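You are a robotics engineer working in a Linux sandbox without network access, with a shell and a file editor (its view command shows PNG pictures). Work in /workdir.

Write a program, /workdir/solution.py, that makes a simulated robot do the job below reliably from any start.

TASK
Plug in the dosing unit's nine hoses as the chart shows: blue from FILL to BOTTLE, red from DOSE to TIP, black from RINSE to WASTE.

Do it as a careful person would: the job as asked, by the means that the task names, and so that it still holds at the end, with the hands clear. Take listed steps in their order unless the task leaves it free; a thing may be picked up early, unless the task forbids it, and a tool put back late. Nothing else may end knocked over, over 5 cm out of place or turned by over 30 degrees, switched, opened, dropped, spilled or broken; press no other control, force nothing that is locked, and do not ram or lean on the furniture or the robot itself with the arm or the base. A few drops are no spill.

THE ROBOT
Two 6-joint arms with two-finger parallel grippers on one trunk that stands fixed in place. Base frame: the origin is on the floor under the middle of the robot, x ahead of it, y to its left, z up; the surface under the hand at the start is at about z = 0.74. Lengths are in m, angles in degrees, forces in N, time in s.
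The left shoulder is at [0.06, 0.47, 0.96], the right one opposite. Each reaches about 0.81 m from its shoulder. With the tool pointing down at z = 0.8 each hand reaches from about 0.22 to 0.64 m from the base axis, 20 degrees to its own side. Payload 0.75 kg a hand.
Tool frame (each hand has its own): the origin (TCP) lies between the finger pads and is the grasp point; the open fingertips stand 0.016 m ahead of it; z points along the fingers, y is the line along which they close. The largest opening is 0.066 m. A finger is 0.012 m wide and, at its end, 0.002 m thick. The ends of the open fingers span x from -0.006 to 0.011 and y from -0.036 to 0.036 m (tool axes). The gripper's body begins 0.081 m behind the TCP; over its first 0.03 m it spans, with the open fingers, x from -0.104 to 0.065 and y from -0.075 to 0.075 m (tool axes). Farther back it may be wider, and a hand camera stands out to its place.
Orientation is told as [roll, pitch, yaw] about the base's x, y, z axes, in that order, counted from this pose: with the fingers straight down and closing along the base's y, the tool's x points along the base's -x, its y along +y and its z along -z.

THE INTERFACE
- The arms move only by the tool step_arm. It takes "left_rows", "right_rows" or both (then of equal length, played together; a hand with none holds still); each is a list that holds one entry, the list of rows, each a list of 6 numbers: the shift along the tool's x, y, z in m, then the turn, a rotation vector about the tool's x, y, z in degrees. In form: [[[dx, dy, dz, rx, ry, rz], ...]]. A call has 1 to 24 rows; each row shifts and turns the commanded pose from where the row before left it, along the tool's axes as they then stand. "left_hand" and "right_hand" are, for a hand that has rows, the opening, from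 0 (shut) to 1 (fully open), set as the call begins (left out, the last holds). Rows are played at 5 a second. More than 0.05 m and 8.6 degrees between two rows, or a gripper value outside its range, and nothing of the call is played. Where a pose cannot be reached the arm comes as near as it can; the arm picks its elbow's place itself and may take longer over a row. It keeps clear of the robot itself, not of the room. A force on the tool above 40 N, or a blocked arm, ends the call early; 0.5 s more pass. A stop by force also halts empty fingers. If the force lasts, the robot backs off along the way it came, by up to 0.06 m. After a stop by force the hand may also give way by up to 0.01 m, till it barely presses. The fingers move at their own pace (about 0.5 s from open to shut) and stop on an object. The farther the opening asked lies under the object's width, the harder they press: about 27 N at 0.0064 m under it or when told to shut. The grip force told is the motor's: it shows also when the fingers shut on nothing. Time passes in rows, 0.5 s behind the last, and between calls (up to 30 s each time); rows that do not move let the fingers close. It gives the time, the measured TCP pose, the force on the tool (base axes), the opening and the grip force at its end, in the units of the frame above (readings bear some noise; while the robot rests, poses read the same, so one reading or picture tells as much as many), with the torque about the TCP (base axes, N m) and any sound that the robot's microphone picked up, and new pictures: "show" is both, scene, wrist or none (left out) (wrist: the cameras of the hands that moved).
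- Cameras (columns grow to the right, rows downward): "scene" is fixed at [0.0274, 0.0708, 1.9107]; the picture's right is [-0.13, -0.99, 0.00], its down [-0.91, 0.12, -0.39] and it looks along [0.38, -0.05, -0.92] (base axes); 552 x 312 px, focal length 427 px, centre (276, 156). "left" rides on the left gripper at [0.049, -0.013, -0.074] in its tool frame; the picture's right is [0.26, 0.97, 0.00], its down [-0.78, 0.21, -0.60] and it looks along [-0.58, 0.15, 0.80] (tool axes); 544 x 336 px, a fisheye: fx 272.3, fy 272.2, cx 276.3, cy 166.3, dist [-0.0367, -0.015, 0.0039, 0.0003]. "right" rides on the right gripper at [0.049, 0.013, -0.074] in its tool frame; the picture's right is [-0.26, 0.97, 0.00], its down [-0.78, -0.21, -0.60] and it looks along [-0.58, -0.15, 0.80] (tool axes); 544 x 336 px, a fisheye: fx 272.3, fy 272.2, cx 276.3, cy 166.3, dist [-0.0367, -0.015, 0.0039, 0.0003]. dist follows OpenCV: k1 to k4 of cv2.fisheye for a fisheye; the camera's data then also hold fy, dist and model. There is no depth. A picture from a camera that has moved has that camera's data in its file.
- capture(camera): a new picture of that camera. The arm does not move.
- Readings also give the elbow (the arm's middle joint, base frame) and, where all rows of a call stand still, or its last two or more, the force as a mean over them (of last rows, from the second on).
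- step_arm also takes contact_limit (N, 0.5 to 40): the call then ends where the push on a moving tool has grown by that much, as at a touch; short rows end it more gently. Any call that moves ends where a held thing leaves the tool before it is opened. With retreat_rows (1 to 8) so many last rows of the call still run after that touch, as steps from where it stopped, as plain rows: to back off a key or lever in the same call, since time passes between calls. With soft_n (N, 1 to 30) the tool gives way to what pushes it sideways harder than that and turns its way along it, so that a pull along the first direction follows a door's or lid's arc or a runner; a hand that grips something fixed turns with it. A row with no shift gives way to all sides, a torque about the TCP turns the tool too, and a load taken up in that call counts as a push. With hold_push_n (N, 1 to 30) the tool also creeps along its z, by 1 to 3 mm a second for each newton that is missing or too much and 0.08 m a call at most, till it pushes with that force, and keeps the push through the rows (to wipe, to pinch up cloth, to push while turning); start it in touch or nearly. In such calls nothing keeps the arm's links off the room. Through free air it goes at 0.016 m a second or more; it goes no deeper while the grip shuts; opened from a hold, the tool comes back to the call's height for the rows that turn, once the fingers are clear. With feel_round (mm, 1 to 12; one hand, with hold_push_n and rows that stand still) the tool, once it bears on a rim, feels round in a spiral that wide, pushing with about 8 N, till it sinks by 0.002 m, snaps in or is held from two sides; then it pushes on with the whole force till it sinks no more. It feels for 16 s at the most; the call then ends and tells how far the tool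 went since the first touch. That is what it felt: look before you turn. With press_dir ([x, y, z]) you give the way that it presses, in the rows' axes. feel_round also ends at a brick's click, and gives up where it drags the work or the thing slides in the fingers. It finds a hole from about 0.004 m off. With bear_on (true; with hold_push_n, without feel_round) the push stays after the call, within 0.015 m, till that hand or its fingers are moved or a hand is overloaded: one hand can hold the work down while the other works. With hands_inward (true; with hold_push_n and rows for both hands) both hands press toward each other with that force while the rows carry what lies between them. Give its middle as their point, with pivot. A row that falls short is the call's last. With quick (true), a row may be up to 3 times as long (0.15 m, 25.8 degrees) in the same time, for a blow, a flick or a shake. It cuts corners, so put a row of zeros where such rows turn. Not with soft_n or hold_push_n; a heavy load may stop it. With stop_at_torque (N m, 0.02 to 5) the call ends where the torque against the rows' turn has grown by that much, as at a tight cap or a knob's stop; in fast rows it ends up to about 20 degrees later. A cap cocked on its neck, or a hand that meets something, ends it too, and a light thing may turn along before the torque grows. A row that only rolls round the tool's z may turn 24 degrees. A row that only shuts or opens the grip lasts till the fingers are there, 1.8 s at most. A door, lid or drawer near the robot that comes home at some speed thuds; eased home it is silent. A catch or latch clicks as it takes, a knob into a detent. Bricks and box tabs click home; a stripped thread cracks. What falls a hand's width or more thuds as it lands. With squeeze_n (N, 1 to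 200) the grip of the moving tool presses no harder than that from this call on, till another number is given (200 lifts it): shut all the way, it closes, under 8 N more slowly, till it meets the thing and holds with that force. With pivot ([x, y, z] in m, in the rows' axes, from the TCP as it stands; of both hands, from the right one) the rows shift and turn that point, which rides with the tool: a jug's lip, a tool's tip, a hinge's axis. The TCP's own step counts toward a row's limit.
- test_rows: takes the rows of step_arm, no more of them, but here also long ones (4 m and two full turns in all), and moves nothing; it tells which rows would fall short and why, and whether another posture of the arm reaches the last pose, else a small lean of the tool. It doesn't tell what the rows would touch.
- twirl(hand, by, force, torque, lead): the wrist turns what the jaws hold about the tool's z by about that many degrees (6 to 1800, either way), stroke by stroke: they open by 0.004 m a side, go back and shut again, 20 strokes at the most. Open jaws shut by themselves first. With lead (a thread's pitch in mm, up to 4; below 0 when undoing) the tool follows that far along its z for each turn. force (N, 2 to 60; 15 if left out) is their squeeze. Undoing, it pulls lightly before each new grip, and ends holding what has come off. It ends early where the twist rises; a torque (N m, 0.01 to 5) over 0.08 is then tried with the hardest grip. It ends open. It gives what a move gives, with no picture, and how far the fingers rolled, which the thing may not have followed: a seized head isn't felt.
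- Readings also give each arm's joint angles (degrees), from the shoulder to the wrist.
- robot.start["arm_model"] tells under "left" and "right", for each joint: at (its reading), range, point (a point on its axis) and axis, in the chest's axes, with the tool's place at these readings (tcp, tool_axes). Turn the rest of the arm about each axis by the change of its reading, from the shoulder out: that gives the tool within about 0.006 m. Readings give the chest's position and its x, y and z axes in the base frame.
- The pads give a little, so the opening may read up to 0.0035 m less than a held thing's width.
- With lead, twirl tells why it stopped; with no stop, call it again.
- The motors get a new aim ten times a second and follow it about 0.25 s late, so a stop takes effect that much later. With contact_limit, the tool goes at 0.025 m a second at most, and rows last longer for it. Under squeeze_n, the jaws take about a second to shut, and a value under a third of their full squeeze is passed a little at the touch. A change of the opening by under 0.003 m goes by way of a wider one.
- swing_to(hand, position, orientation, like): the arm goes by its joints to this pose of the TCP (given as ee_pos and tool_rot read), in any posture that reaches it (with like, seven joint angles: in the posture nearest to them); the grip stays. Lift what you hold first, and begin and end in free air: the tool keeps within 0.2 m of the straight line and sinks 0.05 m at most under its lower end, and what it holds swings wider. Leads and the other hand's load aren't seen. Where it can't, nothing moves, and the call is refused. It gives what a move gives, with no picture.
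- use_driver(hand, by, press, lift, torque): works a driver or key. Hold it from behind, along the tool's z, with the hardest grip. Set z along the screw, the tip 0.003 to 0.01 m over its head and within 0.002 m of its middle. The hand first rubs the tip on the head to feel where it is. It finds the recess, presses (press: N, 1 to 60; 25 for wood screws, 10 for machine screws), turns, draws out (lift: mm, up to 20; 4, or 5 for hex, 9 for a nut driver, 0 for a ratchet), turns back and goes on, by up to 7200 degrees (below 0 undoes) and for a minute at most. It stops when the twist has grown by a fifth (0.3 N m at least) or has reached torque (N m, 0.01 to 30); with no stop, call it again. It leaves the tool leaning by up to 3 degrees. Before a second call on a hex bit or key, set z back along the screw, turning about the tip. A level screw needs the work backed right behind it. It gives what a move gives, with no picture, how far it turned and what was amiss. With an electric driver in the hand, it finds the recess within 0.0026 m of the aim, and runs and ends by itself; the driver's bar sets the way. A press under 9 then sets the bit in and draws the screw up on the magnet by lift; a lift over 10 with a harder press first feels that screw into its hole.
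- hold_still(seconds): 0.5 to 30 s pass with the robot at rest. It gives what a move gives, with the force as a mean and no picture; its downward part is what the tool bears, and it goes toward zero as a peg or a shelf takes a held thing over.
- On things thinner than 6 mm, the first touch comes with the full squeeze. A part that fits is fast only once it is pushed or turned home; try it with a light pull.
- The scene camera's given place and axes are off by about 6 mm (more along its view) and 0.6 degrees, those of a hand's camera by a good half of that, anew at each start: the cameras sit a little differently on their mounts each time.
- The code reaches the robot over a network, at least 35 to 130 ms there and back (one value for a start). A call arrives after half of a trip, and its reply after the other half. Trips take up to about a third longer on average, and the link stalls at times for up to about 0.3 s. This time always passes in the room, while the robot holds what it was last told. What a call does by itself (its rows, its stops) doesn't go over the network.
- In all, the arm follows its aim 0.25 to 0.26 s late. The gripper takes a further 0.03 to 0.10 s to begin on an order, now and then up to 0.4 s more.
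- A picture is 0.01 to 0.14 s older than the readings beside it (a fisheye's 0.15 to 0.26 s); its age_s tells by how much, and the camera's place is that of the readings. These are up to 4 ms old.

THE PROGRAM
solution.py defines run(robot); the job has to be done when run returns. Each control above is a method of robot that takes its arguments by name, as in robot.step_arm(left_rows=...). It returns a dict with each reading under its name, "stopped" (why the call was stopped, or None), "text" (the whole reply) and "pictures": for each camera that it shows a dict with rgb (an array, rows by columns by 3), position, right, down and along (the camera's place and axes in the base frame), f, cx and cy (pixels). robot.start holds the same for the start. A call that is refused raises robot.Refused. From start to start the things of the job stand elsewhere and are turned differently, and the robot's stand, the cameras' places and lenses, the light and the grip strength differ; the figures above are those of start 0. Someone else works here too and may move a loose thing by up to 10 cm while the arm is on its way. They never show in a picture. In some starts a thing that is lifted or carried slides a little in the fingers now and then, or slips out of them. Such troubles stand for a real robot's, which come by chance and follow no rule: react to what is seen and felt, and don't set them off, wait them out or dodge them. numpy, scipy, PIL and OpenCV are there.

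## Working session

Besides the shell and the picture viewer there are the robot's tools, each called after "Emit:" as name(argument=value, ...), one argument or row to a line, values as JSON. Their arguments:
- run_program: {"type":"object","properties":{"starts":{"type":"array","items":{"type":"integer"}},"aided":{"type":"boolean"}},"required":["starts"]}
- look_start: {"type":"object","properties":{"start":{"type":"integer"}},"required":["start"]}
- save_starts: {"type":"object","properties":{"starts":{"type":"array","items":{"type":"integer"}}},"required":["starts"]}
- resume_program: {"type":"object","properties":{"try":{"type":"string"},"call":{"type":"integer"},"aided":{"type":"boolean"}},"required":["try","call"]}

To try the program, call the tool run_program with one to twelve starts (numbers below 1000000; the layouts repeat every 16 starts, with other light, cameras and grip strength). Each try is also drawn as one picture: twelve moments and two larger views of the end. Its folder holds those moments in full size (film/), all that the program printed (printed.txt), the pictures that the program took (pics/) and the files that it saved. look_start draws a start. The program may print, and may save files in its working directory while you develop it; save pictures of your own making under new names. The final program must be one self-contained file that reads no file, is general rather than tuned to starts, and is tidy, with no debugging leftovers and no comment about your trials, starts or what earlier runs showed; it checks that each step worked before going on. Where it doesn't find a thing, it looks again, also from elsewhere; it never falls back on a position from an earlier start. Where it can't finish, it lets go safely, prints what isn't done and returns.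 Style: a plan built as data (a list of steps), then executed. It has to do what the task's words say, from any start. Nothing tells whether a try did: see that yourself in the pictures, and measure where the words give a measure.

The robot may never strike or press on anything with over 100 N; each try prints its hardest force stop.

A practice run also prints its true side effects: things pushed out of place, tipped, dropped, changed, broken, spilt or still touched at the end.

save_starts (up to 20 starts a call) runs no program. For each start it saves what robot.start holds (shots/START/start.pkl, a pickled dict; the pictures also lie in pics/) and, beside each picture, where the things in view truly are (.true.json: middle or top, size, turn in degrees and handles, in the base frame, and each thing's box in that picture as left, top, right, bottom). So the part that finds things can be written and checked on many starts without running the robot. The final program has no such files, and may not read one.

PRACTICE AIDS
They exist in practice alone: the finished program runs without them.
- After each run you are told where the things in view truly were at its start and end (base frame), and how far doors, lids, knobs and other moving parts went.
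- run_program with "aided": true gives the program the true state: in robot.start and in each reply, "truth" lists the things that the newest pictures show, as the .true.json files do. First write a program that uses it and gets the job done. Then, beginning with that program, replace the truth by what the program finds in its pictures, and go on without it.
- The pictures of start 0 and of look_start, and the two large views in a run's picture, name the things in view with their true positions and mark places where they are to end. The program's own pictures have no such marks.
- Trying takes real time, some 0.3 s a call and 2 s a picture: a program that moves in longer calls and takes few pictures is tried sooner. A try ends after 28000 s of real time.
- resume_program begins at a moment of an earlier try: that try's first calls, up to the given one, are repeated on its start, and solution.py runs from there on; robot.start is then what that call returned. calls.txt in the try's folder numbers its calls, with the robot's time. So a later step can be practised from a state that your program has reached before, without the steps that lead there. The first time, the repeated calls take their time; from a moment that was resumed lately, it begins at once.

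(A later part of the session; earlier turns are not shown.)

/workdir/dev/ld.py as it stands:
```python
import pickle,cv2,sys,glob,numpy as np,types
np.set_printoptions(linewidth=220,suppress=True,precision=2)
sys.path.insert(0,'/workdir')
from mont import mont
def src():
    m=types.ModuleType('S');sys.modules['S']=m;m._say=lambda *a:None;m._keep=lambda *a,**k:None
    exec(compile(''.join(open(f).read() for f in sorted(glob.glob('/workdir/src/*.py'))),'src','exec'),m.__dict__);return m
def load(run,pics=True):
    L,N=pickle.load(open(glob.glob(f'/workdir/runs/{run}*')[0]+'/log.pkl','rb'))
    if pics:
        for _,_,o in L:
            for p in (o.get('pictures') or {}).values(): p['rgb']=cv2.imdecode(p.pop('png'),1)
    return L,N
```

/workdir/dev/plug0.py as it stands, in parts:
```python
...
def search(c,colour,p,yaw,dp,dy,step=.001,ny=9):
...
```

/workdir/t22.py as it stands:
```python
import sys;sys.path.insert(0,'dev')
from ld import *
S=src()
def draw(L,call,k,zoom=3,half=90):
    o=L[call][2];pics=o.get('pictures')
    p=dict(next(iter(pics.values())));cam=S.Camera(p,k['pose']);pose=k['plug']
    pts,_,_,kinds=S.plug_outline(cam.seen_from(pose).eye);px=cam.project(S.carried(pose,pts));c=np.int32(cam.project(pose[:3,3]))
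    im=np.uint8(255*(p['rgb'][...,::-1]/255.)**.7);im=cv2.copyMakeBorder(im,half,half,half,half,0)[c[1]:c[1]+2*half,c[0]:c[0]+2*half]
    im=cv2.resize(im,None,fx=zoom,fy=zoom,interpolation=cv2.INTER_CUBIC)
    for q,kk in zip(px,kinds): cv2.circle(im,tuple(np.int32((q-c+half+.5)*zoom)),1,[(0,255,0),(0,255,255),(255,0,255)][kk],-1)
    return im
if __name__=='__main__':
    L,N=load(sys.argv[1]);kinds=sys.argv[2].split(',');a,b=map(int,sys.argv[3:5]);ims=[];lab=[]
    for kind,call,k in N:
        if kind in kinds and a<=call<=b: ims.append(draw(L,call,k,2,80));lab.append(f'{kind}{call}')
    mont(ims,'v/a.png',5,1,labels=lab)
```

```bash
cd /workdir; f=runs/015_start3/dbg.txt; sed -n '/^\[675 /,/^\[745 /p;/^\[765 /,/^\[828 /p' $f | grep -v -E "steer|held|touch" | uniq | cut -c1-130
```

```text
[675 1238.9]   align 29 [ 1.97 -0.14 -0.59]
[676 1240.4]   align 24 [ 3.3   0.1  -1.42]
[681 1244.7]     push 0.0 [-2.81 -1.11  0.27] [-0. -0. -0.] [-8.6 10.8  0.3] 11.5 0
[682 1245.5]     push 1.5 [-2.83 -1.5  -0.18] [-0.    0.1   0.28] [-10.1   9.4   1.4] 11.5 0
[683 1246.3]     push 3.0 [-2.72 -1.46 -0.18] [-0.04  0.1   0.19] [-7.5  3.4  3.1] 11.5 0
[684 1247.2]     push 4.5 [-2.62 -1.56 -0.07] [-0.04  0.1   0.19] [-11.    6.4   1.8] 11.5 0
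[685 1248.0]     push 6.0 [-2.41 -1.66 -0.03] [ 0.03 -0.    0.09] [-7.9  0.1  3.4] 11.5 0
[686 1248.8]     push 7.5 [-2.31 -1.57 -0.03] [-0.04 -0.    0.19] [-14.8   6.9   1.8] 11.5 0
[688 1252.5]   align 28 [ 2.54  0.14 -0.82]
[689 1255.0]   align 28 [ 2.75  0.23 -0.88]
[694 1259.2]     push 0.0 [-2.96 -1.86 -1.24] [-0.01  0.2  -0.  ] [-9.5 10.8  1.4] 11.5 0
[695 1260.1]     push 1.5 [-2.99 -1.83 -1.03] [-0.01  0.4   0.56] [-10.1  11.    0. ] 11.5 0
[696 1261.0]     push 3.0 [-2.68 -1.67 -0.23] [-0.15  0.39  0.18] [-12.4  11.5   0.9] 11.5 0
[697 1261.8]     push 4.5 [-2.48 -1.75 -0.23] [-0.08  0.39  0.37] [-13.5   8.8   1.4] 11.5 0
[698 1262.6]     push 6.0 [-2.26 -1.82 -0.08] [-0.11  0.29  0.27] [-9.3  1.9  2.9] 11.5 0
[699 1263.4]     push 7.5 [-2.16 -1.86 -0.09] [-0.08  0.29  0.37] [-17.7  10.5   2.5] 11.5 0
[701 1267.1]   align 32 [ 1.8  0.  -0.6]
[702 1268.6]   align 17 [ 4.22 -0.22 -1.86]
[707 1272.9]     push 0.0 [-4.53 -1.69 -0.5 ] [0.03 0.   0.09] [-10.2  12.4   1.5] 11.5 0
[708 1273.8]     push 0.0 [-4.53 -1.79 -0.5 ] [0.03 0.   0.09] [-9.9 10.7  0.9] 11.5 0
[709 1274.6]     push 0.0 [-4.53 -1.89 -0.5 ] [0.03 0.   0.09] [-9.4 10.9  0.7] 11.5 0
[710 1275.4]     push 0.0 [-4.43 -1.79 -0.3 ] [0.03 0.   0.09] [-10.   11.1   1.2] 11.5 0
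[711 1276.2]     push 0.0 [-4.43 -1.79 -0.3 ] [0.03 0.   0.09] [-9.4 10.1  1.8] 11.5 0
[712 1277.1]     push 0.0 [-4.44 -1.88 -0.35] [0.03 0.1  0.09] [-8.6 10.6  1.6] 11.5 0
[713 1277.9]     push 0.0 [-4.44 -1.98 -0.34] [0.03 0.1  0.09] [-8.5  9.5  2.3] 11.5 0
[714 1278.7]     push 0.0 [-4.44 -2.08 -0.34] [0.03 0.1  0.09] [-8.6  8.5  1.5] 11.5 0
[715 1279.5]     push 0.0 [-4.44 -2.08 -0.34] [0.03 0.1  0.09] [-8.1  8.9  1.6] 11.5 0
[716 1280.4]     push 0.0 [-4.45 -2.17 -0.45] [ 0.1  0.1 -0. ] [-8.   8.1  1.5] 11.5 0
[717 1281.2]     push 0.0 [-4.44 -2.28 -0.44] [0.03 0.1  0.09] [-9.   8.6  2.3] 11.5 0
[718 1282.0]     push 0.0 [-4.55 -2.32 -0.45] [0.06 0.1  0.18] [-8.6  8.1  1. ] 11.5 0
[719 1282.8]     push 0.0 [-4.55 -2.62 -0.44] [0.06 0.1  0.18] [-7.8  7.7  1.7] 11.5 0
[720 1283.7]     push 0.0 [-4.45 -2.62 -0.44] [0.06 0.1  0.18] [-8.   8.6  1.5] 11.5 0
[721 1284.6]     push 0.0 [-4.45 -2.72 -0.44] [0.06 0.1  0.18] [-8.1  7.6  1.7] 11.5 0
[722 1285.4]     push 0.0 [-4.55 -2.82 -0.54] [0.06 0.1  0.18] [-6.9  7.6  1.6] 11.5 0
[723 1286.2]     push 0.0 [-4.55 -2.92 -0.54] [0.06 0.1  0.18] [-7.2  5.9  2.4] 11.5 0
[724 1287.1]     push 0.0 [-4.55 -2.92 -0.54] [0.06 0.1  0.18] [-6.4  6.8  1.6] 11.5 0
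[725 1287.9]     push 0.0 [-4.55 -3.03 -0.64] [0.06 0.1  0.18] [-6.7  6.4  1.6] 11.5 0
[726 1288.7]     push 0.0 [-4.55 -3.13 -0.64] [0.06 0.1  0.18] [-6.4  6.   1.1] 11.5 0
[727 1289.6]     push 0.0 [-4.55 -3.13 -0.64] [0.06 0.1  0.18] [-6.6  5.1  1.7] 11.5 0
[728 1290.4]     push 0.0 [-4.55 -3.03 -0.84] [0.06 0.1  0.18] [-5.7  5.4  1.2] 11.5 0
[729 1291.2]     push 0.0 [-4.55 -3.13 -0.84] [0.06 0.1  0.18] [-6.1  5.8  1.7] 11.5 0
[730 1292.0]     push 0.0 [-4.55 -3.13 -0.84] [0.06 0.1  0.18] [-4.4  5.7  1.1] 11.5 0
[732 1295.7]   align 32 [ 2.06 -0.07 -0.79]
[733 1297.2]   align 29 [ 1.77 -0.   -0.22]
[738 1301.4]     push 0.0 [-2.48 -0.79  0.19] [-0. -0. -0.] [-8.6 11.5 -0.1] 11.5 0
[739 1302.2]     push 1.5 [-2.09 -1.17  0.25] [-0.    0.1   0.28] [-10.8  10.    2.5] 11.5 0
[740 1303.1]     push 3.0 [-1.88 -1.24  0.29] [-0.03 -0.    0.19] [-11.1   8.5   0.8] 11.5 0
[741 1303.9]     push 4.5 [-1.78 -1.38  0.29] [-0.   -0.    0.28] [-14.3   9.7   1.7] 11.5 0
[742 1304.7]     push 6.0 [-1.68 -1.47  0.39] [ 0.06 -0.    0.18] [-8.3  2.1  3.1] 11.5 0
[743 1305.6]     push 7.5 [-1.58 -1.48  0.39] [-0.   -0.    0.28] [-16.5   8.5   1.9] 11.5 0
[745 1309.2] TROUBLE the plug would not go in
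[765 1364.5]   align 24 [ 1.71  0.15 -0.3 ]
[766 1367.0]   align 27 [ 1.67 -0.16 -0.48]
[771 1371.2]     push 0.0 [-1.3   0.21  0.05] [-0.04 -0.   -0.09] [-8.1  9.9  1.5] 11.5 0
[772 1372.1]     push 0.0 [0.11 0.01 0.15] [-0.05 -0.   -0.1 ] [-7.3 11.   1.2] 11.5 0
[773 1372.9]     push 0.0 [ 2.12 -0.69  0.65] [ 0.   -0.01 -0.19] [-8.4 10.7  1.2] 11.5 0
[774 1373.7]     push 0.0 [ 3.43 -0.72  0.76] [-0.14 -0.01 -0.28] [-8.8 12.2  3.1] 11.5 0
[775 1374.5]     push 0.0 [ 3.92 -0.71  0.81] [-0.14  0.09 -0.29] [-10.   13.3   4.1] 11.5 0
[776 1375.4]     push 1.5 [ 4.23 -0.68  0.81] [-0.24  0.09 -0.29] [-12.3  12.    1.9] 11.5 0
[777 1376.2]     push 3.0 [ 5.04 -0.74  0.82] [-0.32  0.08 -0.01] [-13.3  12.4   2.2] 11.5 0
[778 1377.0]     push 4.5 [ 5.24 -0.74  0.92] [-0.32  0.08 -0.01] [-12.8   8.3   0.7] 11.5 0
[779 1377.8]     push 6.0 [ 6.16 -0.5   1.06] [-0.31 -0.02 -0.2 ] [-11.7   6.    0.6] 11.5 0
[780 1378.8]     push 7.5 [ 6.96 -0.59  0.96] [-0.23 -0.01 -0.01] [-18.5  11.9   2.4] 11.5 0
[781 1379.6]     push 9.0 [ 7.47 -0.69  0.9 ] [-0.16 -0.11 -0.1 ] [-17.2   7.7   2.7] 11.5 0
[782 1380.4]     push 10.5 [ 9.28 -0.56  0.81] [-0.25 -0.12  0.17] [-20.6  11.2   0.9] 11.5 0
[783 1381.3]     push 10.5 [10.5  -0.73  0.55] [-0.29 -0.22  0.08] [-21.6  12.8   0.4] 11.5 1
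[784 1382.1]     push 10.5 [10.7  -0.8   0.51] [-0.45 -0.12  0.17] [-18.7   5.9   1. ] 11.5 1
[787 1387.6]   seated ['heard: snap', 'heard: snap']
[787 1387.6] ===== blue hose into ACID FILL left
[788 1392.8] hover [-112.45  273.02  -28.  ] 77.51 cost 0.06 gap 32.0
[790 1400.2]   relocate [0.43 0.26 0.  ] [-8.7   0.07  0.05] 0.9
[794 1403.8]   down -0.18 [-0.61 -0.41  0.  ] [-2.8  2.5 13.3]
[797 1412.4]   align 31 [ 2.41  0.06 -0.68]
[798 1414.9]   align 32 [ 2.46 -0.18 -1.02]
[803 1419.2]     push 0.0 [-3.17 -0.61 -0.46] [-0.1 -0.  -0. ] [-9.6  9.6  0.3] 12.2 0
[804 1420.0]     push 0.0 [-3.08 -0.71 -0.41] [-0.1  0.1 -0. ] [-7.9  9.5  1.1] 12.2 0
[805 1420.8]     push 0.0 [-3.08 -0.81 -0.41] [-0.1  0.1 -0. ] [-9.3  7.7  0.4] 12.2 0
[806 1421.6]     push 0.0 [-3.08 -0.91 -0.41] [-0.1  0.1 -0. ] [-8.9  9.   0.3] 12.2 0
[807 1422.4]     push 0.0 [-3.08 -1.01 -0.41] [-0.1  0.1 -0. ] [-8.1  7.7  1.2] 12.2 0
[808 1423.3]     push 0.0 [-3.28 -1.01 -0.51] [-0.1  0.1 -0. ] [-8.1  6.9  0.1] 12.2 0
[809 1424.1]     push 0.0 [-3.28 -1.11 -0.51] [-0.1  0.1 -0. ] [-7.5  7.6  0.7] 12.2 0
[810 1424.9]     push 0.0 [-3.28 -1.11 -0.51] [-0.1  0.1 -0. ] [-7.1  6.4  1.6] 12.2 0
[811 1425.8]     push 0.0 [-3.28 -1.21 -0.51] [-0.1  0.1 -0. ] [-7.2  5.9  0.5] 12.2 0
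[812 1426.6]     push 0.0 [-3.28 -1.31 -0.51] [-0.1  0.1 -0. ] [-7.2  6.8 -0.3] 12.2 0
[813 1427.4]     push 0.0 [-3.28 -1.31 -0.51] [-0.1  0.1 -0. ] [-6.9  6.1  0.8] 12.2 0
[814 1428.2]     push 0.0 [-3.28 -1.41 -0.61] [-0.1  0.1 -0. ] [-6.9  6.3 -0.1] 12.2 0
[815 1429.0]     push 0.0 [-3.28 -1.51 -0.61] [-0.1  0.1 -0. ] [-6.5  5.4  0.4] 12.2 0
[816 1429.9]     push 0.0 [-3.28 -1.51 -0.61] [-0.1  0.1 -0. ] [-6.7  5.1 -0.1] 12.2 0
[817 1430.7]     push 0.0 [-3.08 -1.61 -0.8 ] [-0.1  0.1 -0. ] [-6.   5.7  1.1] 12.2 0
[818 1431.5]     push 0.0 [-3.08 -1.61 -0.9 ] [-0.1  0.1 -0. ] [-5.8  5.2  0.8] 12.2 0
[819 1432.4]     push 0.0 [-3.08 -1.71 -0.9 ] [-0.1  0.1 -0. ] [-6.3  5.   1. ] 12.2 0
[820 1433.2]     push 0.0 [-3.08 -1.71 -0.9 ] [-0.1  0.1 -0. ] [-6.1  4.7  0.7] 12.2 0
[821 1434.0]     push 0.0 [-3.08 -1.81 -1.  ] [-0.1  0.1 -0. ] [-5.7  5.5  1.1] 12.2 0
[822 1434.8]     push 0.0 [-3.08 -1.81 -1.  ] [-0.1  0.1 -0. ] [-4.9  3.9  2.4] 12.2 0
[823 1435.7]     push 0.0 [-3.08 -1.81 -1.  ] [-0.1  0.1 -0. ] [-5.5  3.6  0.9] 12.2 0
[824 1436.5]     push 0.0 [-3.08 -1.91 -1.1 ] [-0.1  0.1 -0. ] [-4.5  4.1  1.7] 12.2 0
[825 1437.3]     push 0.0 [-3.08 -1.91 -1.1 ] [-0.1  0.1 -0. ] [-4.2  3.1  1.5] 12.2 0
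[826 1438.2]     push 0.0 [-3.08 -1.91 -1.1 ] [-0.1  0.1 -0. ] [-4.7  3.3  0.7] 12.2 0
[828 1441.8]   align 32 [ 1.75 -0.18 -0.36]
```

```bash
cd /workdir; cat > t27.py <<'E'
import sys,re,glob,numpy as np
# per push: fix at the last align, stall depth at ~3 N, snap depth and force
for run in sys.argv[1:]:
    lines=open(glob.glob(f'runs/{run}')[0]+'/dbg.txt').read().splitlines();cur=None;P=[];print(run)
    def flush():
        global P
        if P:
            d3=[d for f,d,s in P if f<=3.01][-1];sn=[i for i,p in enumerate(P) if p[2]]
            print('  %-42s fix %-22s n%-4s held %-22s gap %s d@3N %5.1f'%(cur,fix,n,held,gap,d3[0]), 'SNAP f%.1f before %.1f after %.1f'%(P[sn[0]][0],P[sn[0]-1][1][0],P[-1][1][0]) if sn else 'fail f%.1f d %.1f'%(P[-1][0],P[-1][1][0]),'yz %.1f %.1f'%tuple(P[-1][1][1:]))
        P=[]
    for l in lines:
        m=re.search(r'push ([\d.]+) \[([^\]]*)\].* (\d)$',l)
        if m: P.append((float(m[1]),np.array(m[2].split(),float),int(m[3])));continue
        flush()
        if '=====' in l: cur=l.split('===== ')[1].replace(' hose into','')
        m=re.search(r'align (\w+) (\[[^\]]*\])',l)
        if m: n,fix=m[1],m[2]
        m=re.search(r'held (\[[^\]]*\]).* ([\d.]+)$',l)
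        if m: held,gap=m[1],m[2]
E
python3 t27.py 015_start1 015_start3
```

```text
015_start1
  blue ALKALI BOTTLE left                    fix [0.14 0.08 0.23]       n105  held [-0.33  0.09 11.72]    gap 13.2 d@3N   1.3 SNAP f12.0 before 4.8 after 8.4 yz -0.4 -1.0
  blue ALKALI FILL left                      fix [-0.03  0.09  0.26]    n141  held [ 0.24 -0.06 11.25]    gap 11.7 d@3N  -0.1 SNAP f9.0 before 6.6 after 8.4 yz -0.6 0.3
  red ALKALI TIP right                       fix [ 0.87 -0.18 -0.38]    n86   held [-1.38  0.06 11.52]    gap 13.0 d@3N   0.6 SNAP f9.0 before 5.0 after 8.9 yz -0.3 0.3
  black ALKALI WASTE right                   fix [ 0.43 -0.   -0.32]    n35   held [-4.96 -0.14 11.12]    gap 13.0 d@3N   3.2 SNAP f9.0 before 5.7 after 10.4 yz -1.1 0.1
  red ALKALI DOSE right                      fix [ 0.    0.07 -0.04]    n89   held [-2.99 -0.07 12.42]    gap 11.7 d@3N   4.8 SNAP f9.0 before 7.0 after 11.3 yz -0.8 0.1
  black ALKALI RINSE right                   fix [ 0.09 -0.19 -0.06]    n111  held [-2.25  0.   12.63]    gap 13.2 d@3N   4.2 SNAP f9.0 before 7.9 after 10.8 yz -0.1 -0.3
  blue HARDNESS BOTTLE right                 fix [ 1.   -0.38  0.09]    n58   held [ 0.02  0.17 11.66]    gap 13.2 d@3N   2.9 SNAP f10.5 before 4.9 after 8.0 yz -0.3 -0.6
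  red HARDNESS TIP right                     fix [ 1.14 -0.32 -0.07]    n74   held [-3.37  0.23 13.14]    gap 13.2 d@3N   1.1 SNAP f10.5 before 3.6 after 7.5 yz -0.1 1.0
  black HARDNESS WASTE right                 fix [ 1.68 -0.23 -0.26]    n71   held [ 0.61 -0.05 11.7 ]    gap 13.2 d@3N   0.4 SNAP f9.0 before 4.4 after 8.6 yz -0.4 0.1
  blue HARDNESS FILL right                   fix [ 2.13 -0.4  -1.26]    n28   held [-0.32  0.08 11.13]    gap 12.1 d@3N  -0.5 SNAP f10.5 before 5.5 after 7.7 yz -0.1 0.9
  red HARDNESS DOSE right                    fix [ 2.11 -0.31 -0.7 ]    n29   held [ 1.06  0.01 10.61]    gap 11.7 d@3N   1.0 SNAP f9.0 before 5.5 after 7.5 yz -0.1 0.7
  red ACID TIP left                          fix [ 1.76  0.77 -0.86]    n58   held [ 0.82  0.17 11.36]    gap 13.2 d@3N  -0.8 SNAP f10.5 before 3.5 after 7.1 yz -0.8 1.1
  blue ACID BOTTLE left                      fix [ 0.59  0.31 -0.08]    n84   held [-0.6   0.34 14.32]    gap 12.8 d@3N   2.8 SNAP f9.0 before 7.3 after 9.7 yz -0.3 0.4
  black ACID WASTE left                      fix [ 0.28 -0.12  0.23]    n75   held [ 0.74  0.11 13.55]    gap 13.0 d@3N   4.6 SNAP f7.5 before 7.7 after 9.8 yz -0.1 -0.2
  black ACID RINSE left                      fix [0.48 0.04 0.87]       n14   held [ 3.31  0.27 12.46]    gap 11.4 d@3N  -1.0 fail f7.5 d -0.7 yz -1.3 -0.1
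  black ACID RINSE left                      fix [1.31 0.43 0.41]       n36   held [-0.27  0.68 24.06]    gap 11.4 d@3N  12.9 fail f1.5 d 12.9 yz 5.0 0.1
  black ACID RINSE left                      fix [1.86 0.77 0.38]       n50   held [ 1.45  0.67 17.39]    gap 11.4 d@3N   6.0 fail f15.0 d 7.0 yz -2.9 -2.0
  black ACID RINSE left                      fix [ 2.61  1.38 -0.09]    n15   held [ 1.11  0.78 17.35]    gap 11.4 d@3N   2.5 fail f15.0 d 2.9 yz -3.0 -1.4
  black ACID RINSE left                      fix [0.99 0.74 0.3 ]       n40   held [-3.28  0.93 27.42]    gap 13.0 d@3N  12.6 fail f1.5 d 12.6 yz 6.0 1.6
  black ACID RINSE left                      fix [2.67 1.34 0.12]       n20   held [-3.08  0.9  27.29]    gap 13.0 d@3N  14.6 fail f1.5 d 14.6 yz 4.7 1.1
  black ACID RINSE left                      fix [1.63 0.61 0.25]       n33   held [-2.98  0.84 27.1 ]    gap 13.0 d@3N  15.2 fail f1.5 d 15.2 yz 0.7 -1.4
  black ACID RINSE left                      fix [1.64 0.98 0.19]       n20   held [-1.43  1.12 22.1 ]    gap 13.2 d@3N  11.2 fail f15.0 d 12.0 yz -0.9 -1.4
  black ACID RINSE left                      fix [2.49 1.28 0.35]       n20   held [-0.77  1.48 22.69]    gap 13.2 d@3N  10.9 fail f13.5 d 12.8 yz -1.9 -1.7
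  black ACID RINSE left                      fix [0.69 0.43 0.41]       n39   held [-2.44  2.05 29.03]    gap 13.2 d@3N  14.5 fail f0.0 d 14.5 yz 0.4 0.0
  black ACID RINSE left                      fix [0.92 0.34 0.26]       n46   held [-2.07  2.1  29.13]    gap 13.2 d@3N  17.0 fail f1.5 d 17.0 yz 5.7 0.4
  red ACID DOSE left                         fix [ 3.03  0.88 -1.43]    n20   held [ 0.83  0.11 10.31]    gap 11.4 d@3N  -4.0 fail f0.0 d -4.0 yz -2.6 -1.3
  red ACID DOSE left                         fix [ 1.49  0.29 -0.56]    n19   held [ 0.84  0.21 10.43]    gap 11.4 d@3N   0.3 SNAP f10.5 before 3.2 after 7.2 yz -0.3 1.2
  blue ACID FILL left                        fix [ 3.55  0.99 -2.01]    n31   held [ 0.67  0.38 11.34]    gap 11.4 d@3N  -1.6 fail f7.5 d -0.9 yz -1.6 0.5
  blue ACID FILL left                        fix [ 2.95  0.66 -1.72]    n19   held [ 0.79  0.41 11.11]    gap 11.4 d@3N  -1.2 SNAP f10.5 before 3.1 after 7.2 yz -0.4 1.7
015_start3
  blue ALKALI BOTTLE left                    fix [0.4  0.09 0.18]       n107  held [ 1.48 -0.04 10.76]    gap 12.6 d@3N   3.9 SNAP f9.0 before 5.5 after 9.5 yz -0.4 -1.1
  blue ALKALI FILL left                      fix [-0.06 -0.28  0.81]    n147  held [ 0.15 -0.04 12.21]    gap 13.0 d@3N   4.1 SNAP f6.0 before 4.7 after 9.4 yz -0.1 0.7
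  red ALKALI TIP right                       fix [ 0.05 -0.18 -0.18]    n99   held [-2.95  0.08 13.36]    gap 13.0 d@3N   2.4 SNAP f9.0 before 5.3 after 9.2 yz 0.7 0.6
  black ALKALI WASTE right                   fix [ 0.08 -0.04  0.04]    n127  held [-0.88 -0.09 12.3 ]    gap 13.0 d@3N   2.7 SNAP f9.0 before 7.2 after 9.9 yz 0.3 -0.7
  red ALKALI DOSE right                      fix [ 0.27 -0.45 -0.03]    n121  held [ 0.93  0.21 10.37]    gap 13.0 d@3N   2.1 SNAP f9.0 before 4.5 after 8.3 yz 0.6 0.2
  black ALKALI RINSE right                   fix [ 0.04 -0.36 -0.23]    n141  held [ 0.2   0.04 12.5 ]    gap 13.0 d@3N   4.2 SNAP f7.5 before 7.9 after 10.0 yz 0.7 0.2
  blue HARDNESS BOTTLE right                 fix [ 0.21 -0.   -0.07]    n63   held [ 0.22  0.17 11.86]    gap 12.6 d@3N   0.5 SNAP f10.5 before 4.9 after 9.1 yz 0.6 1.0
  red HARDNESS TIP right                     fix [ 1.34 -0.3  -0.57]    n71   held [-2.04  0.08 12.6 ]    gap 13.0 d@3N   2.5 SNAP f9.0 before 6.4 after 7.6 yz 0.6 0.2
  black HARDNESS WASTE right                 fix [ 0.77 -0.31 -0.39]    n63   held [ 0.82 -0.05 11.72]    gap 13.0 d@3N   3.3 SNAP f7.5 before 7.1 after 9.0 yz 0.7 0.1
  blue HARDNESS FILL right                   fix [ 3.25 -0.75 -1.73]    n26   held [ 0.24  0.15 11.99]    gap 13.0 d@3N  -2.6 SNAP f9.0 before 4.1 after 6.0 yz 1.1 1.1
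  red HARDNESS DOSE right                    fix [ 2.2  -0.65 -1.12]    n23   held [ 1.56  0.14 11.39]    gap 13.0 d@3N  -0.8 SNAP f9.0 before 5.7 after 7.4 yz 0.9 1.0
  black HARDNESS RINSE right                 fix [ 2.56 -0.59 -0.85]    n25   held [-1.57  0.02 13.29]    gap 13.0 d@3N   1.1 SNAP f9.0 before 3.3 after 7.3 yz 0.7 0.4
  red ACID TIP left                          fix [ 1.54  0.57 -0.11]    n57   held [ 1.84  0.01 10.67]    gap 13.0 d@3N   2.0 SNAP f9.0 before 6.1 after 8.0 yz -0.2 0.6
  blue ACID BOTTLE left                      fix [ 1.34  0.51 -0.12]    n74   held [ 1.33 -0.08 11.2 ]    gap 13.0 d@3N  -0.8 SNAP f9.0 before 4.8 after 7.6 yz -0.6 0.7
  black ACID WASTE left                      fix [ 1.73  0.66 -0.5 ]    n76   held [-3.87 -0.06 13.69]    gap 13.0 d@3N  -0.9 SNAP f9.0 before 3.4 after 7.2 yz -0.6 0.9
  black ACID RINSE left                      fix [ 2.   -0.16 -0.94]    n32   held [-1.66 -0.05 14.76]    gap 11.5 d@3N  -0.6 fail f7.5 d 0.2 yz -1.6 0.4
  black ACID RINSE left                      fix [ 2.31 -0.24 -0.83]    n31   held [-1.55  0.06 14.56]    gap 11.5 d@3N  -1.1 fail f7.5 d -0.8 yz -1.9 -1.4
  black ACID RINSE left                      fix [ 2.65 -0.14 -1.23]    n26   held [-1.75  0.07 14.45]    gap 11.5 d@3N   1.1 SNAP f7.5 before 6.0 after 7.9 yz -0.6 1.4
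  red ACID DOSE left                         fix [ 3.3   0.1  -1.42]    n24   held [ 0.76 -0.03 10.8 ]    gap 11.5 d@3N  -2.7 fail f7.5 d -2.3 yz -1.6 -0.0
  red ACID DOSE left                         fix [ 2.75  0.23 -0.88]    n28   held [ 1.05 -0.08 10.35]    gap 11.5 d@3N  -2.7 fail f7.5 d -2.2 yz -1.9 -0.1
  red ACID DOSE left                         fix [ 4.22 -0.22 -1.86]    n17   held [ 1.24 -0.08 10.07]    gap 11.5 d@3N  -4.5 fail f0.0 d -4.5 yz -3.1 -0.8
  red ACID DOSE left                         fix [ 1.77 -0.   -0.22]    n29   held [ 1.36 -0.09  9.89]    gap 11.5 d@3N  -1.9 fail f7.5 d -1.6 yz -1.5 0.4
  red ACID DOSE left                         fix [ 1.67 -0.16 -0.48]    n27   held [ 1.01  0.03 11.77]    gap 11.5 d@3N   5.0 SNAP f10.5 before 9.3 after 10.7 yz -0.8 0.5
  blue ACID FILL left                        fix [ 2.46 -0.18 -1.02]    n32   held [ 0.41  0.18 10.91]    gap 12.2 d@3N  -3.1 fail f0.0 d -3.1 yz -1.9 -1.1
  blue ACID FILL left                        fix [ 2.71  0.19 -0.93]    n27   held [ 0.65  0.04 10.6 ]    gap 12.2 d@3N  -3.6 fail f0.0 d -3.6 yz -2.9 -1.3
  blue ACID FILL left                        fix [ 2.92  0.26 -1.19]    n28   held [ 0.21  0.16 10.56]    gap 11.5 d@3N  -3.4 fail f0.0 d -3.4 yz -2.6 -1.8
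  blue ACID FILL left                        fix [ 1.67 -0.22 -0.17]    n29   held [ 0.29  0.15 10.51]    gap 11.5 d@3N  -2.3 fail f7.5 d -2.0 yz -1.9 -0.5
  blue ACID FILL left                        fix [ 3.06  0.16 -0.97]    n28   held [-1.3  -0.02 12.57]    gap 12.2 d@3N  -0.3 fail f7.5 d 1.9 yz -0.5 1.3
  blue ACID FILL left                        fix [ 2.69 -0.12 -1.36]    n26   held [-0.99  0.02 13.61]    gap 11.5 d@3N  -2.3 fail f7.5 d -2.1 yz -1.2 -0.5
  blue ACID FILL left                        fix [ 2.46 -0.01 -1.12]    n32   held [-1.46  0.01 13.31]    gap 11.5 d@3N   0.9 SNAP f7.5 before 4.2 after 7.3 yz -0.7 0.7
```

```bash
cd /workdir; sed -i 's/S.plug_outline(cam.seen_from(pose).eye)/S.plug_outline(cam.seen_from(pose).eye,k.get("roll",0))/' t22.py; python3 t22.py 015_start1 plug,held 470 675; sed -n '/^\[470 /,/^\[541 /p;/^\[594 /,/^\[617 /p;/^\[657 /,/^\[673 /p' runs/015_start1/dbg.txt | grep -v -E "steer|push |touch" | uniq | cut -c1-150
```

```text
[470 834.1]   seated ['heard: snap', 'heard: snap']
[470 834.1] ===== black hose into ACID WASTE left
[470 834.1] hover [-139.68  271.11  -28.  ] 175.36 cost 0.11 gap 32.0
[472 844.0] hover [ 99.15 264.44 -28.  ] -1.48 cost 0.31 gap 32.0
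[475 857.5]   relocate [0.28 0.12 0.  ] [0.33 1.1  0.24] 0.8
[480 861.9]   down -0.06 [ 1.   -0.12  0.  ] [-6.3  3.7 12.8]
[482 865.8]   held [ 1.39 -0.01 11.92] off [ 0.41 -0.01 -0.22  1.13  1.73 -0.07] scores 0.73 0.73  13.2
[482 865.8] landing 1.65 84.0 [-33.74 279.37 -28.  ]
[486 881.7]   align 92 [ 0.79  0.44 -0.31]
[486 881.7]   held [ 0.74  0.07 13.49] off [ 1.19  0.08 -1.21  5.59 -7.62  0.51] scores 0.53 0.72 SLID 13.0
[487 884.2]   align 75 [ 0.28 -0.12  0.23]
[487 884.2]   held [ 0.74  0.11 13.55] off [ 0.02  0.05 -0.06  5.44 -0.53  0.02] scores 0.65 0.65  13.0
[505 902.3]   seated ['heard: snap', 'heard: snap']
[505 902.3] ===== black hose into ACID RINSE left
[506 907.6] hover [-78.13 259.35 -28.  ] 66.12 cost 0.48 gap 25.0
[508 915.2]   relocate [0.41 0.38 0.  ] [ 2.81 -0.13 -0.92] 0.63
[512 918.8]   down 0.13 [1.04 1.   0.  ] [-0.9  0.1  9.1]
[514 922.7]   held [ 4.13  0.31 12.34] off [-3.03  0.31 -1.58 -3.22 21.96  0.94] scores 0.43 0.52 SLID 11.4
[515 927.4]   align None [0. 0. 0.]
[515 927.4]   held [ 3.62  0.27 12.49] off [ 0.47 -0.05  0.23 -2.09  0.01  0.1 ] scores 0.51 0.59  11.4
[516 928.9]   align 14 [0.48 0.04 0.87]
[516 928.9]   held [ 3.31  0.27 12.46] off [ 0.22  0.    0.23 -2.41 -1.99  0.07] scores 0.52 0.6  11.4
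[529 942.0]   align 20 [ 7.37  1.17 -0.96]
[529 942.0]   held [ 3.84  0.24 12.21] off [-0.57 -0.03 -0.15 -3.44  0.64  0.02] scores 0.52 0.59  11.4
[530 944.5]   align None [ 7.37  1.17 -0.96]
[530 944.5]   held [ 3.92  0.24 12.  ] off [-0.2   0.    0.1  -1.56 -0.46  0.03] scores 0.51 0.54  11.4
[535 950.4]   align 16 [ 5.65  0.72 -1.28]
[535 950.4]   held [ 3.74  0.2  11.83] off [ 0.03 -0.04  0.24 -1.29  0.41 -0.06] scores 0.51 0.59  11.4
[536 952.9]   align None [ 5.65  0.72 -1.28]
[536 952.9]   held [ 3.94  0.19 11.57] off [-0.32 -0.01  0.08 -1.5  -0.6   0.05] scores 0.5 0.54  11.4
[541 958.8]   align 20 [ 5.77  0.93 -0.95]
[594 1020.9] TROUBLE the plug would not go in
[596 1024.4] landing 1.15 84.0 [-33.74 279.37 -28.  ]
[601 1039.4] hover [-37.79 230.59 -28.  ] 57.24 cost 0.21 gap 32.0
[603 1047.4]   relocate [-0.31  0.53  0.  ] [ 3.81  0.9  -0.72] 0.73
[607 1051.0]   down -0.01 [ 0.76 -0.66  0.  ] [-2.1  1.  12.9]
[609 1054.9]   held [-0.14  0.04  9.85] off [-0.3   0.04  2.15  5.46 10.8  -0.48] scores 0.54 0.67 SLID 13.2
[610 1059.5]   align 23 [ 2.12  0.38 -0.19]
[610 1059.5]   held [-0.3   0.15  9.84] off [ 0.14  0.11  0.09  6.15 -0.68  0.03] scores 0.47 0.54  13.2
[611 1061.0]   align 19 [ 2.68  0.49 -0.92]
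[611 1061.0]   held [ 3.21  0.22 15.13] off [-0.33  0.07 -6.34 -1.19 24.15  0.25] scores 0.37 0.51 SLID 13.2
[616 1067.1]   align None [ 2.68  0.49 -0.92]
[616 1067.1]   held [-0.42  0.43 23.35] off [ 8.8   0.2  -1.79 -3.29  3.19  0.16] scores 0.5 0.69 SLID 13.2
[617 1070.2]   align 20 [ 2.79  1.71 -0.03]
[657 1123.7] TROUBLE the plug would not go in
[659 1127.2] landing 1.15 84.0 [-33.74 279.37 -28.  ]
[664 1141.5] hover [-38.76 230.52 -28.01] 54.95 cost 0.28 gap 32.0
[666 1149.5]   relocate [ 0.57 -0.11  0.  ] [-0.72  0.29 -0.57] 0.7
[669 1152.2]   down 0.42 [1.32 0.75 0.  ] [-6.9  8.6  9.8]
[671 1156.1]   held [ 0.44 -0.05  7.73] off [-0.75 -0.05  3.45  0.53 19.88  0.1 ] scores 0.4 0.58 SLID 13.2
[672 1160.7]   align 18 [ 2.53  0.61 -0.33]
[672 1160.7]   held [ 1.4   0.16 13.88] off [ 3.22  0.2  -5.32 -0.18 18.35  0.14] scores 0.38 0.56 SLID 13.2
[673 1163.6]   align 33 [1.18 0.61 0.56]
```

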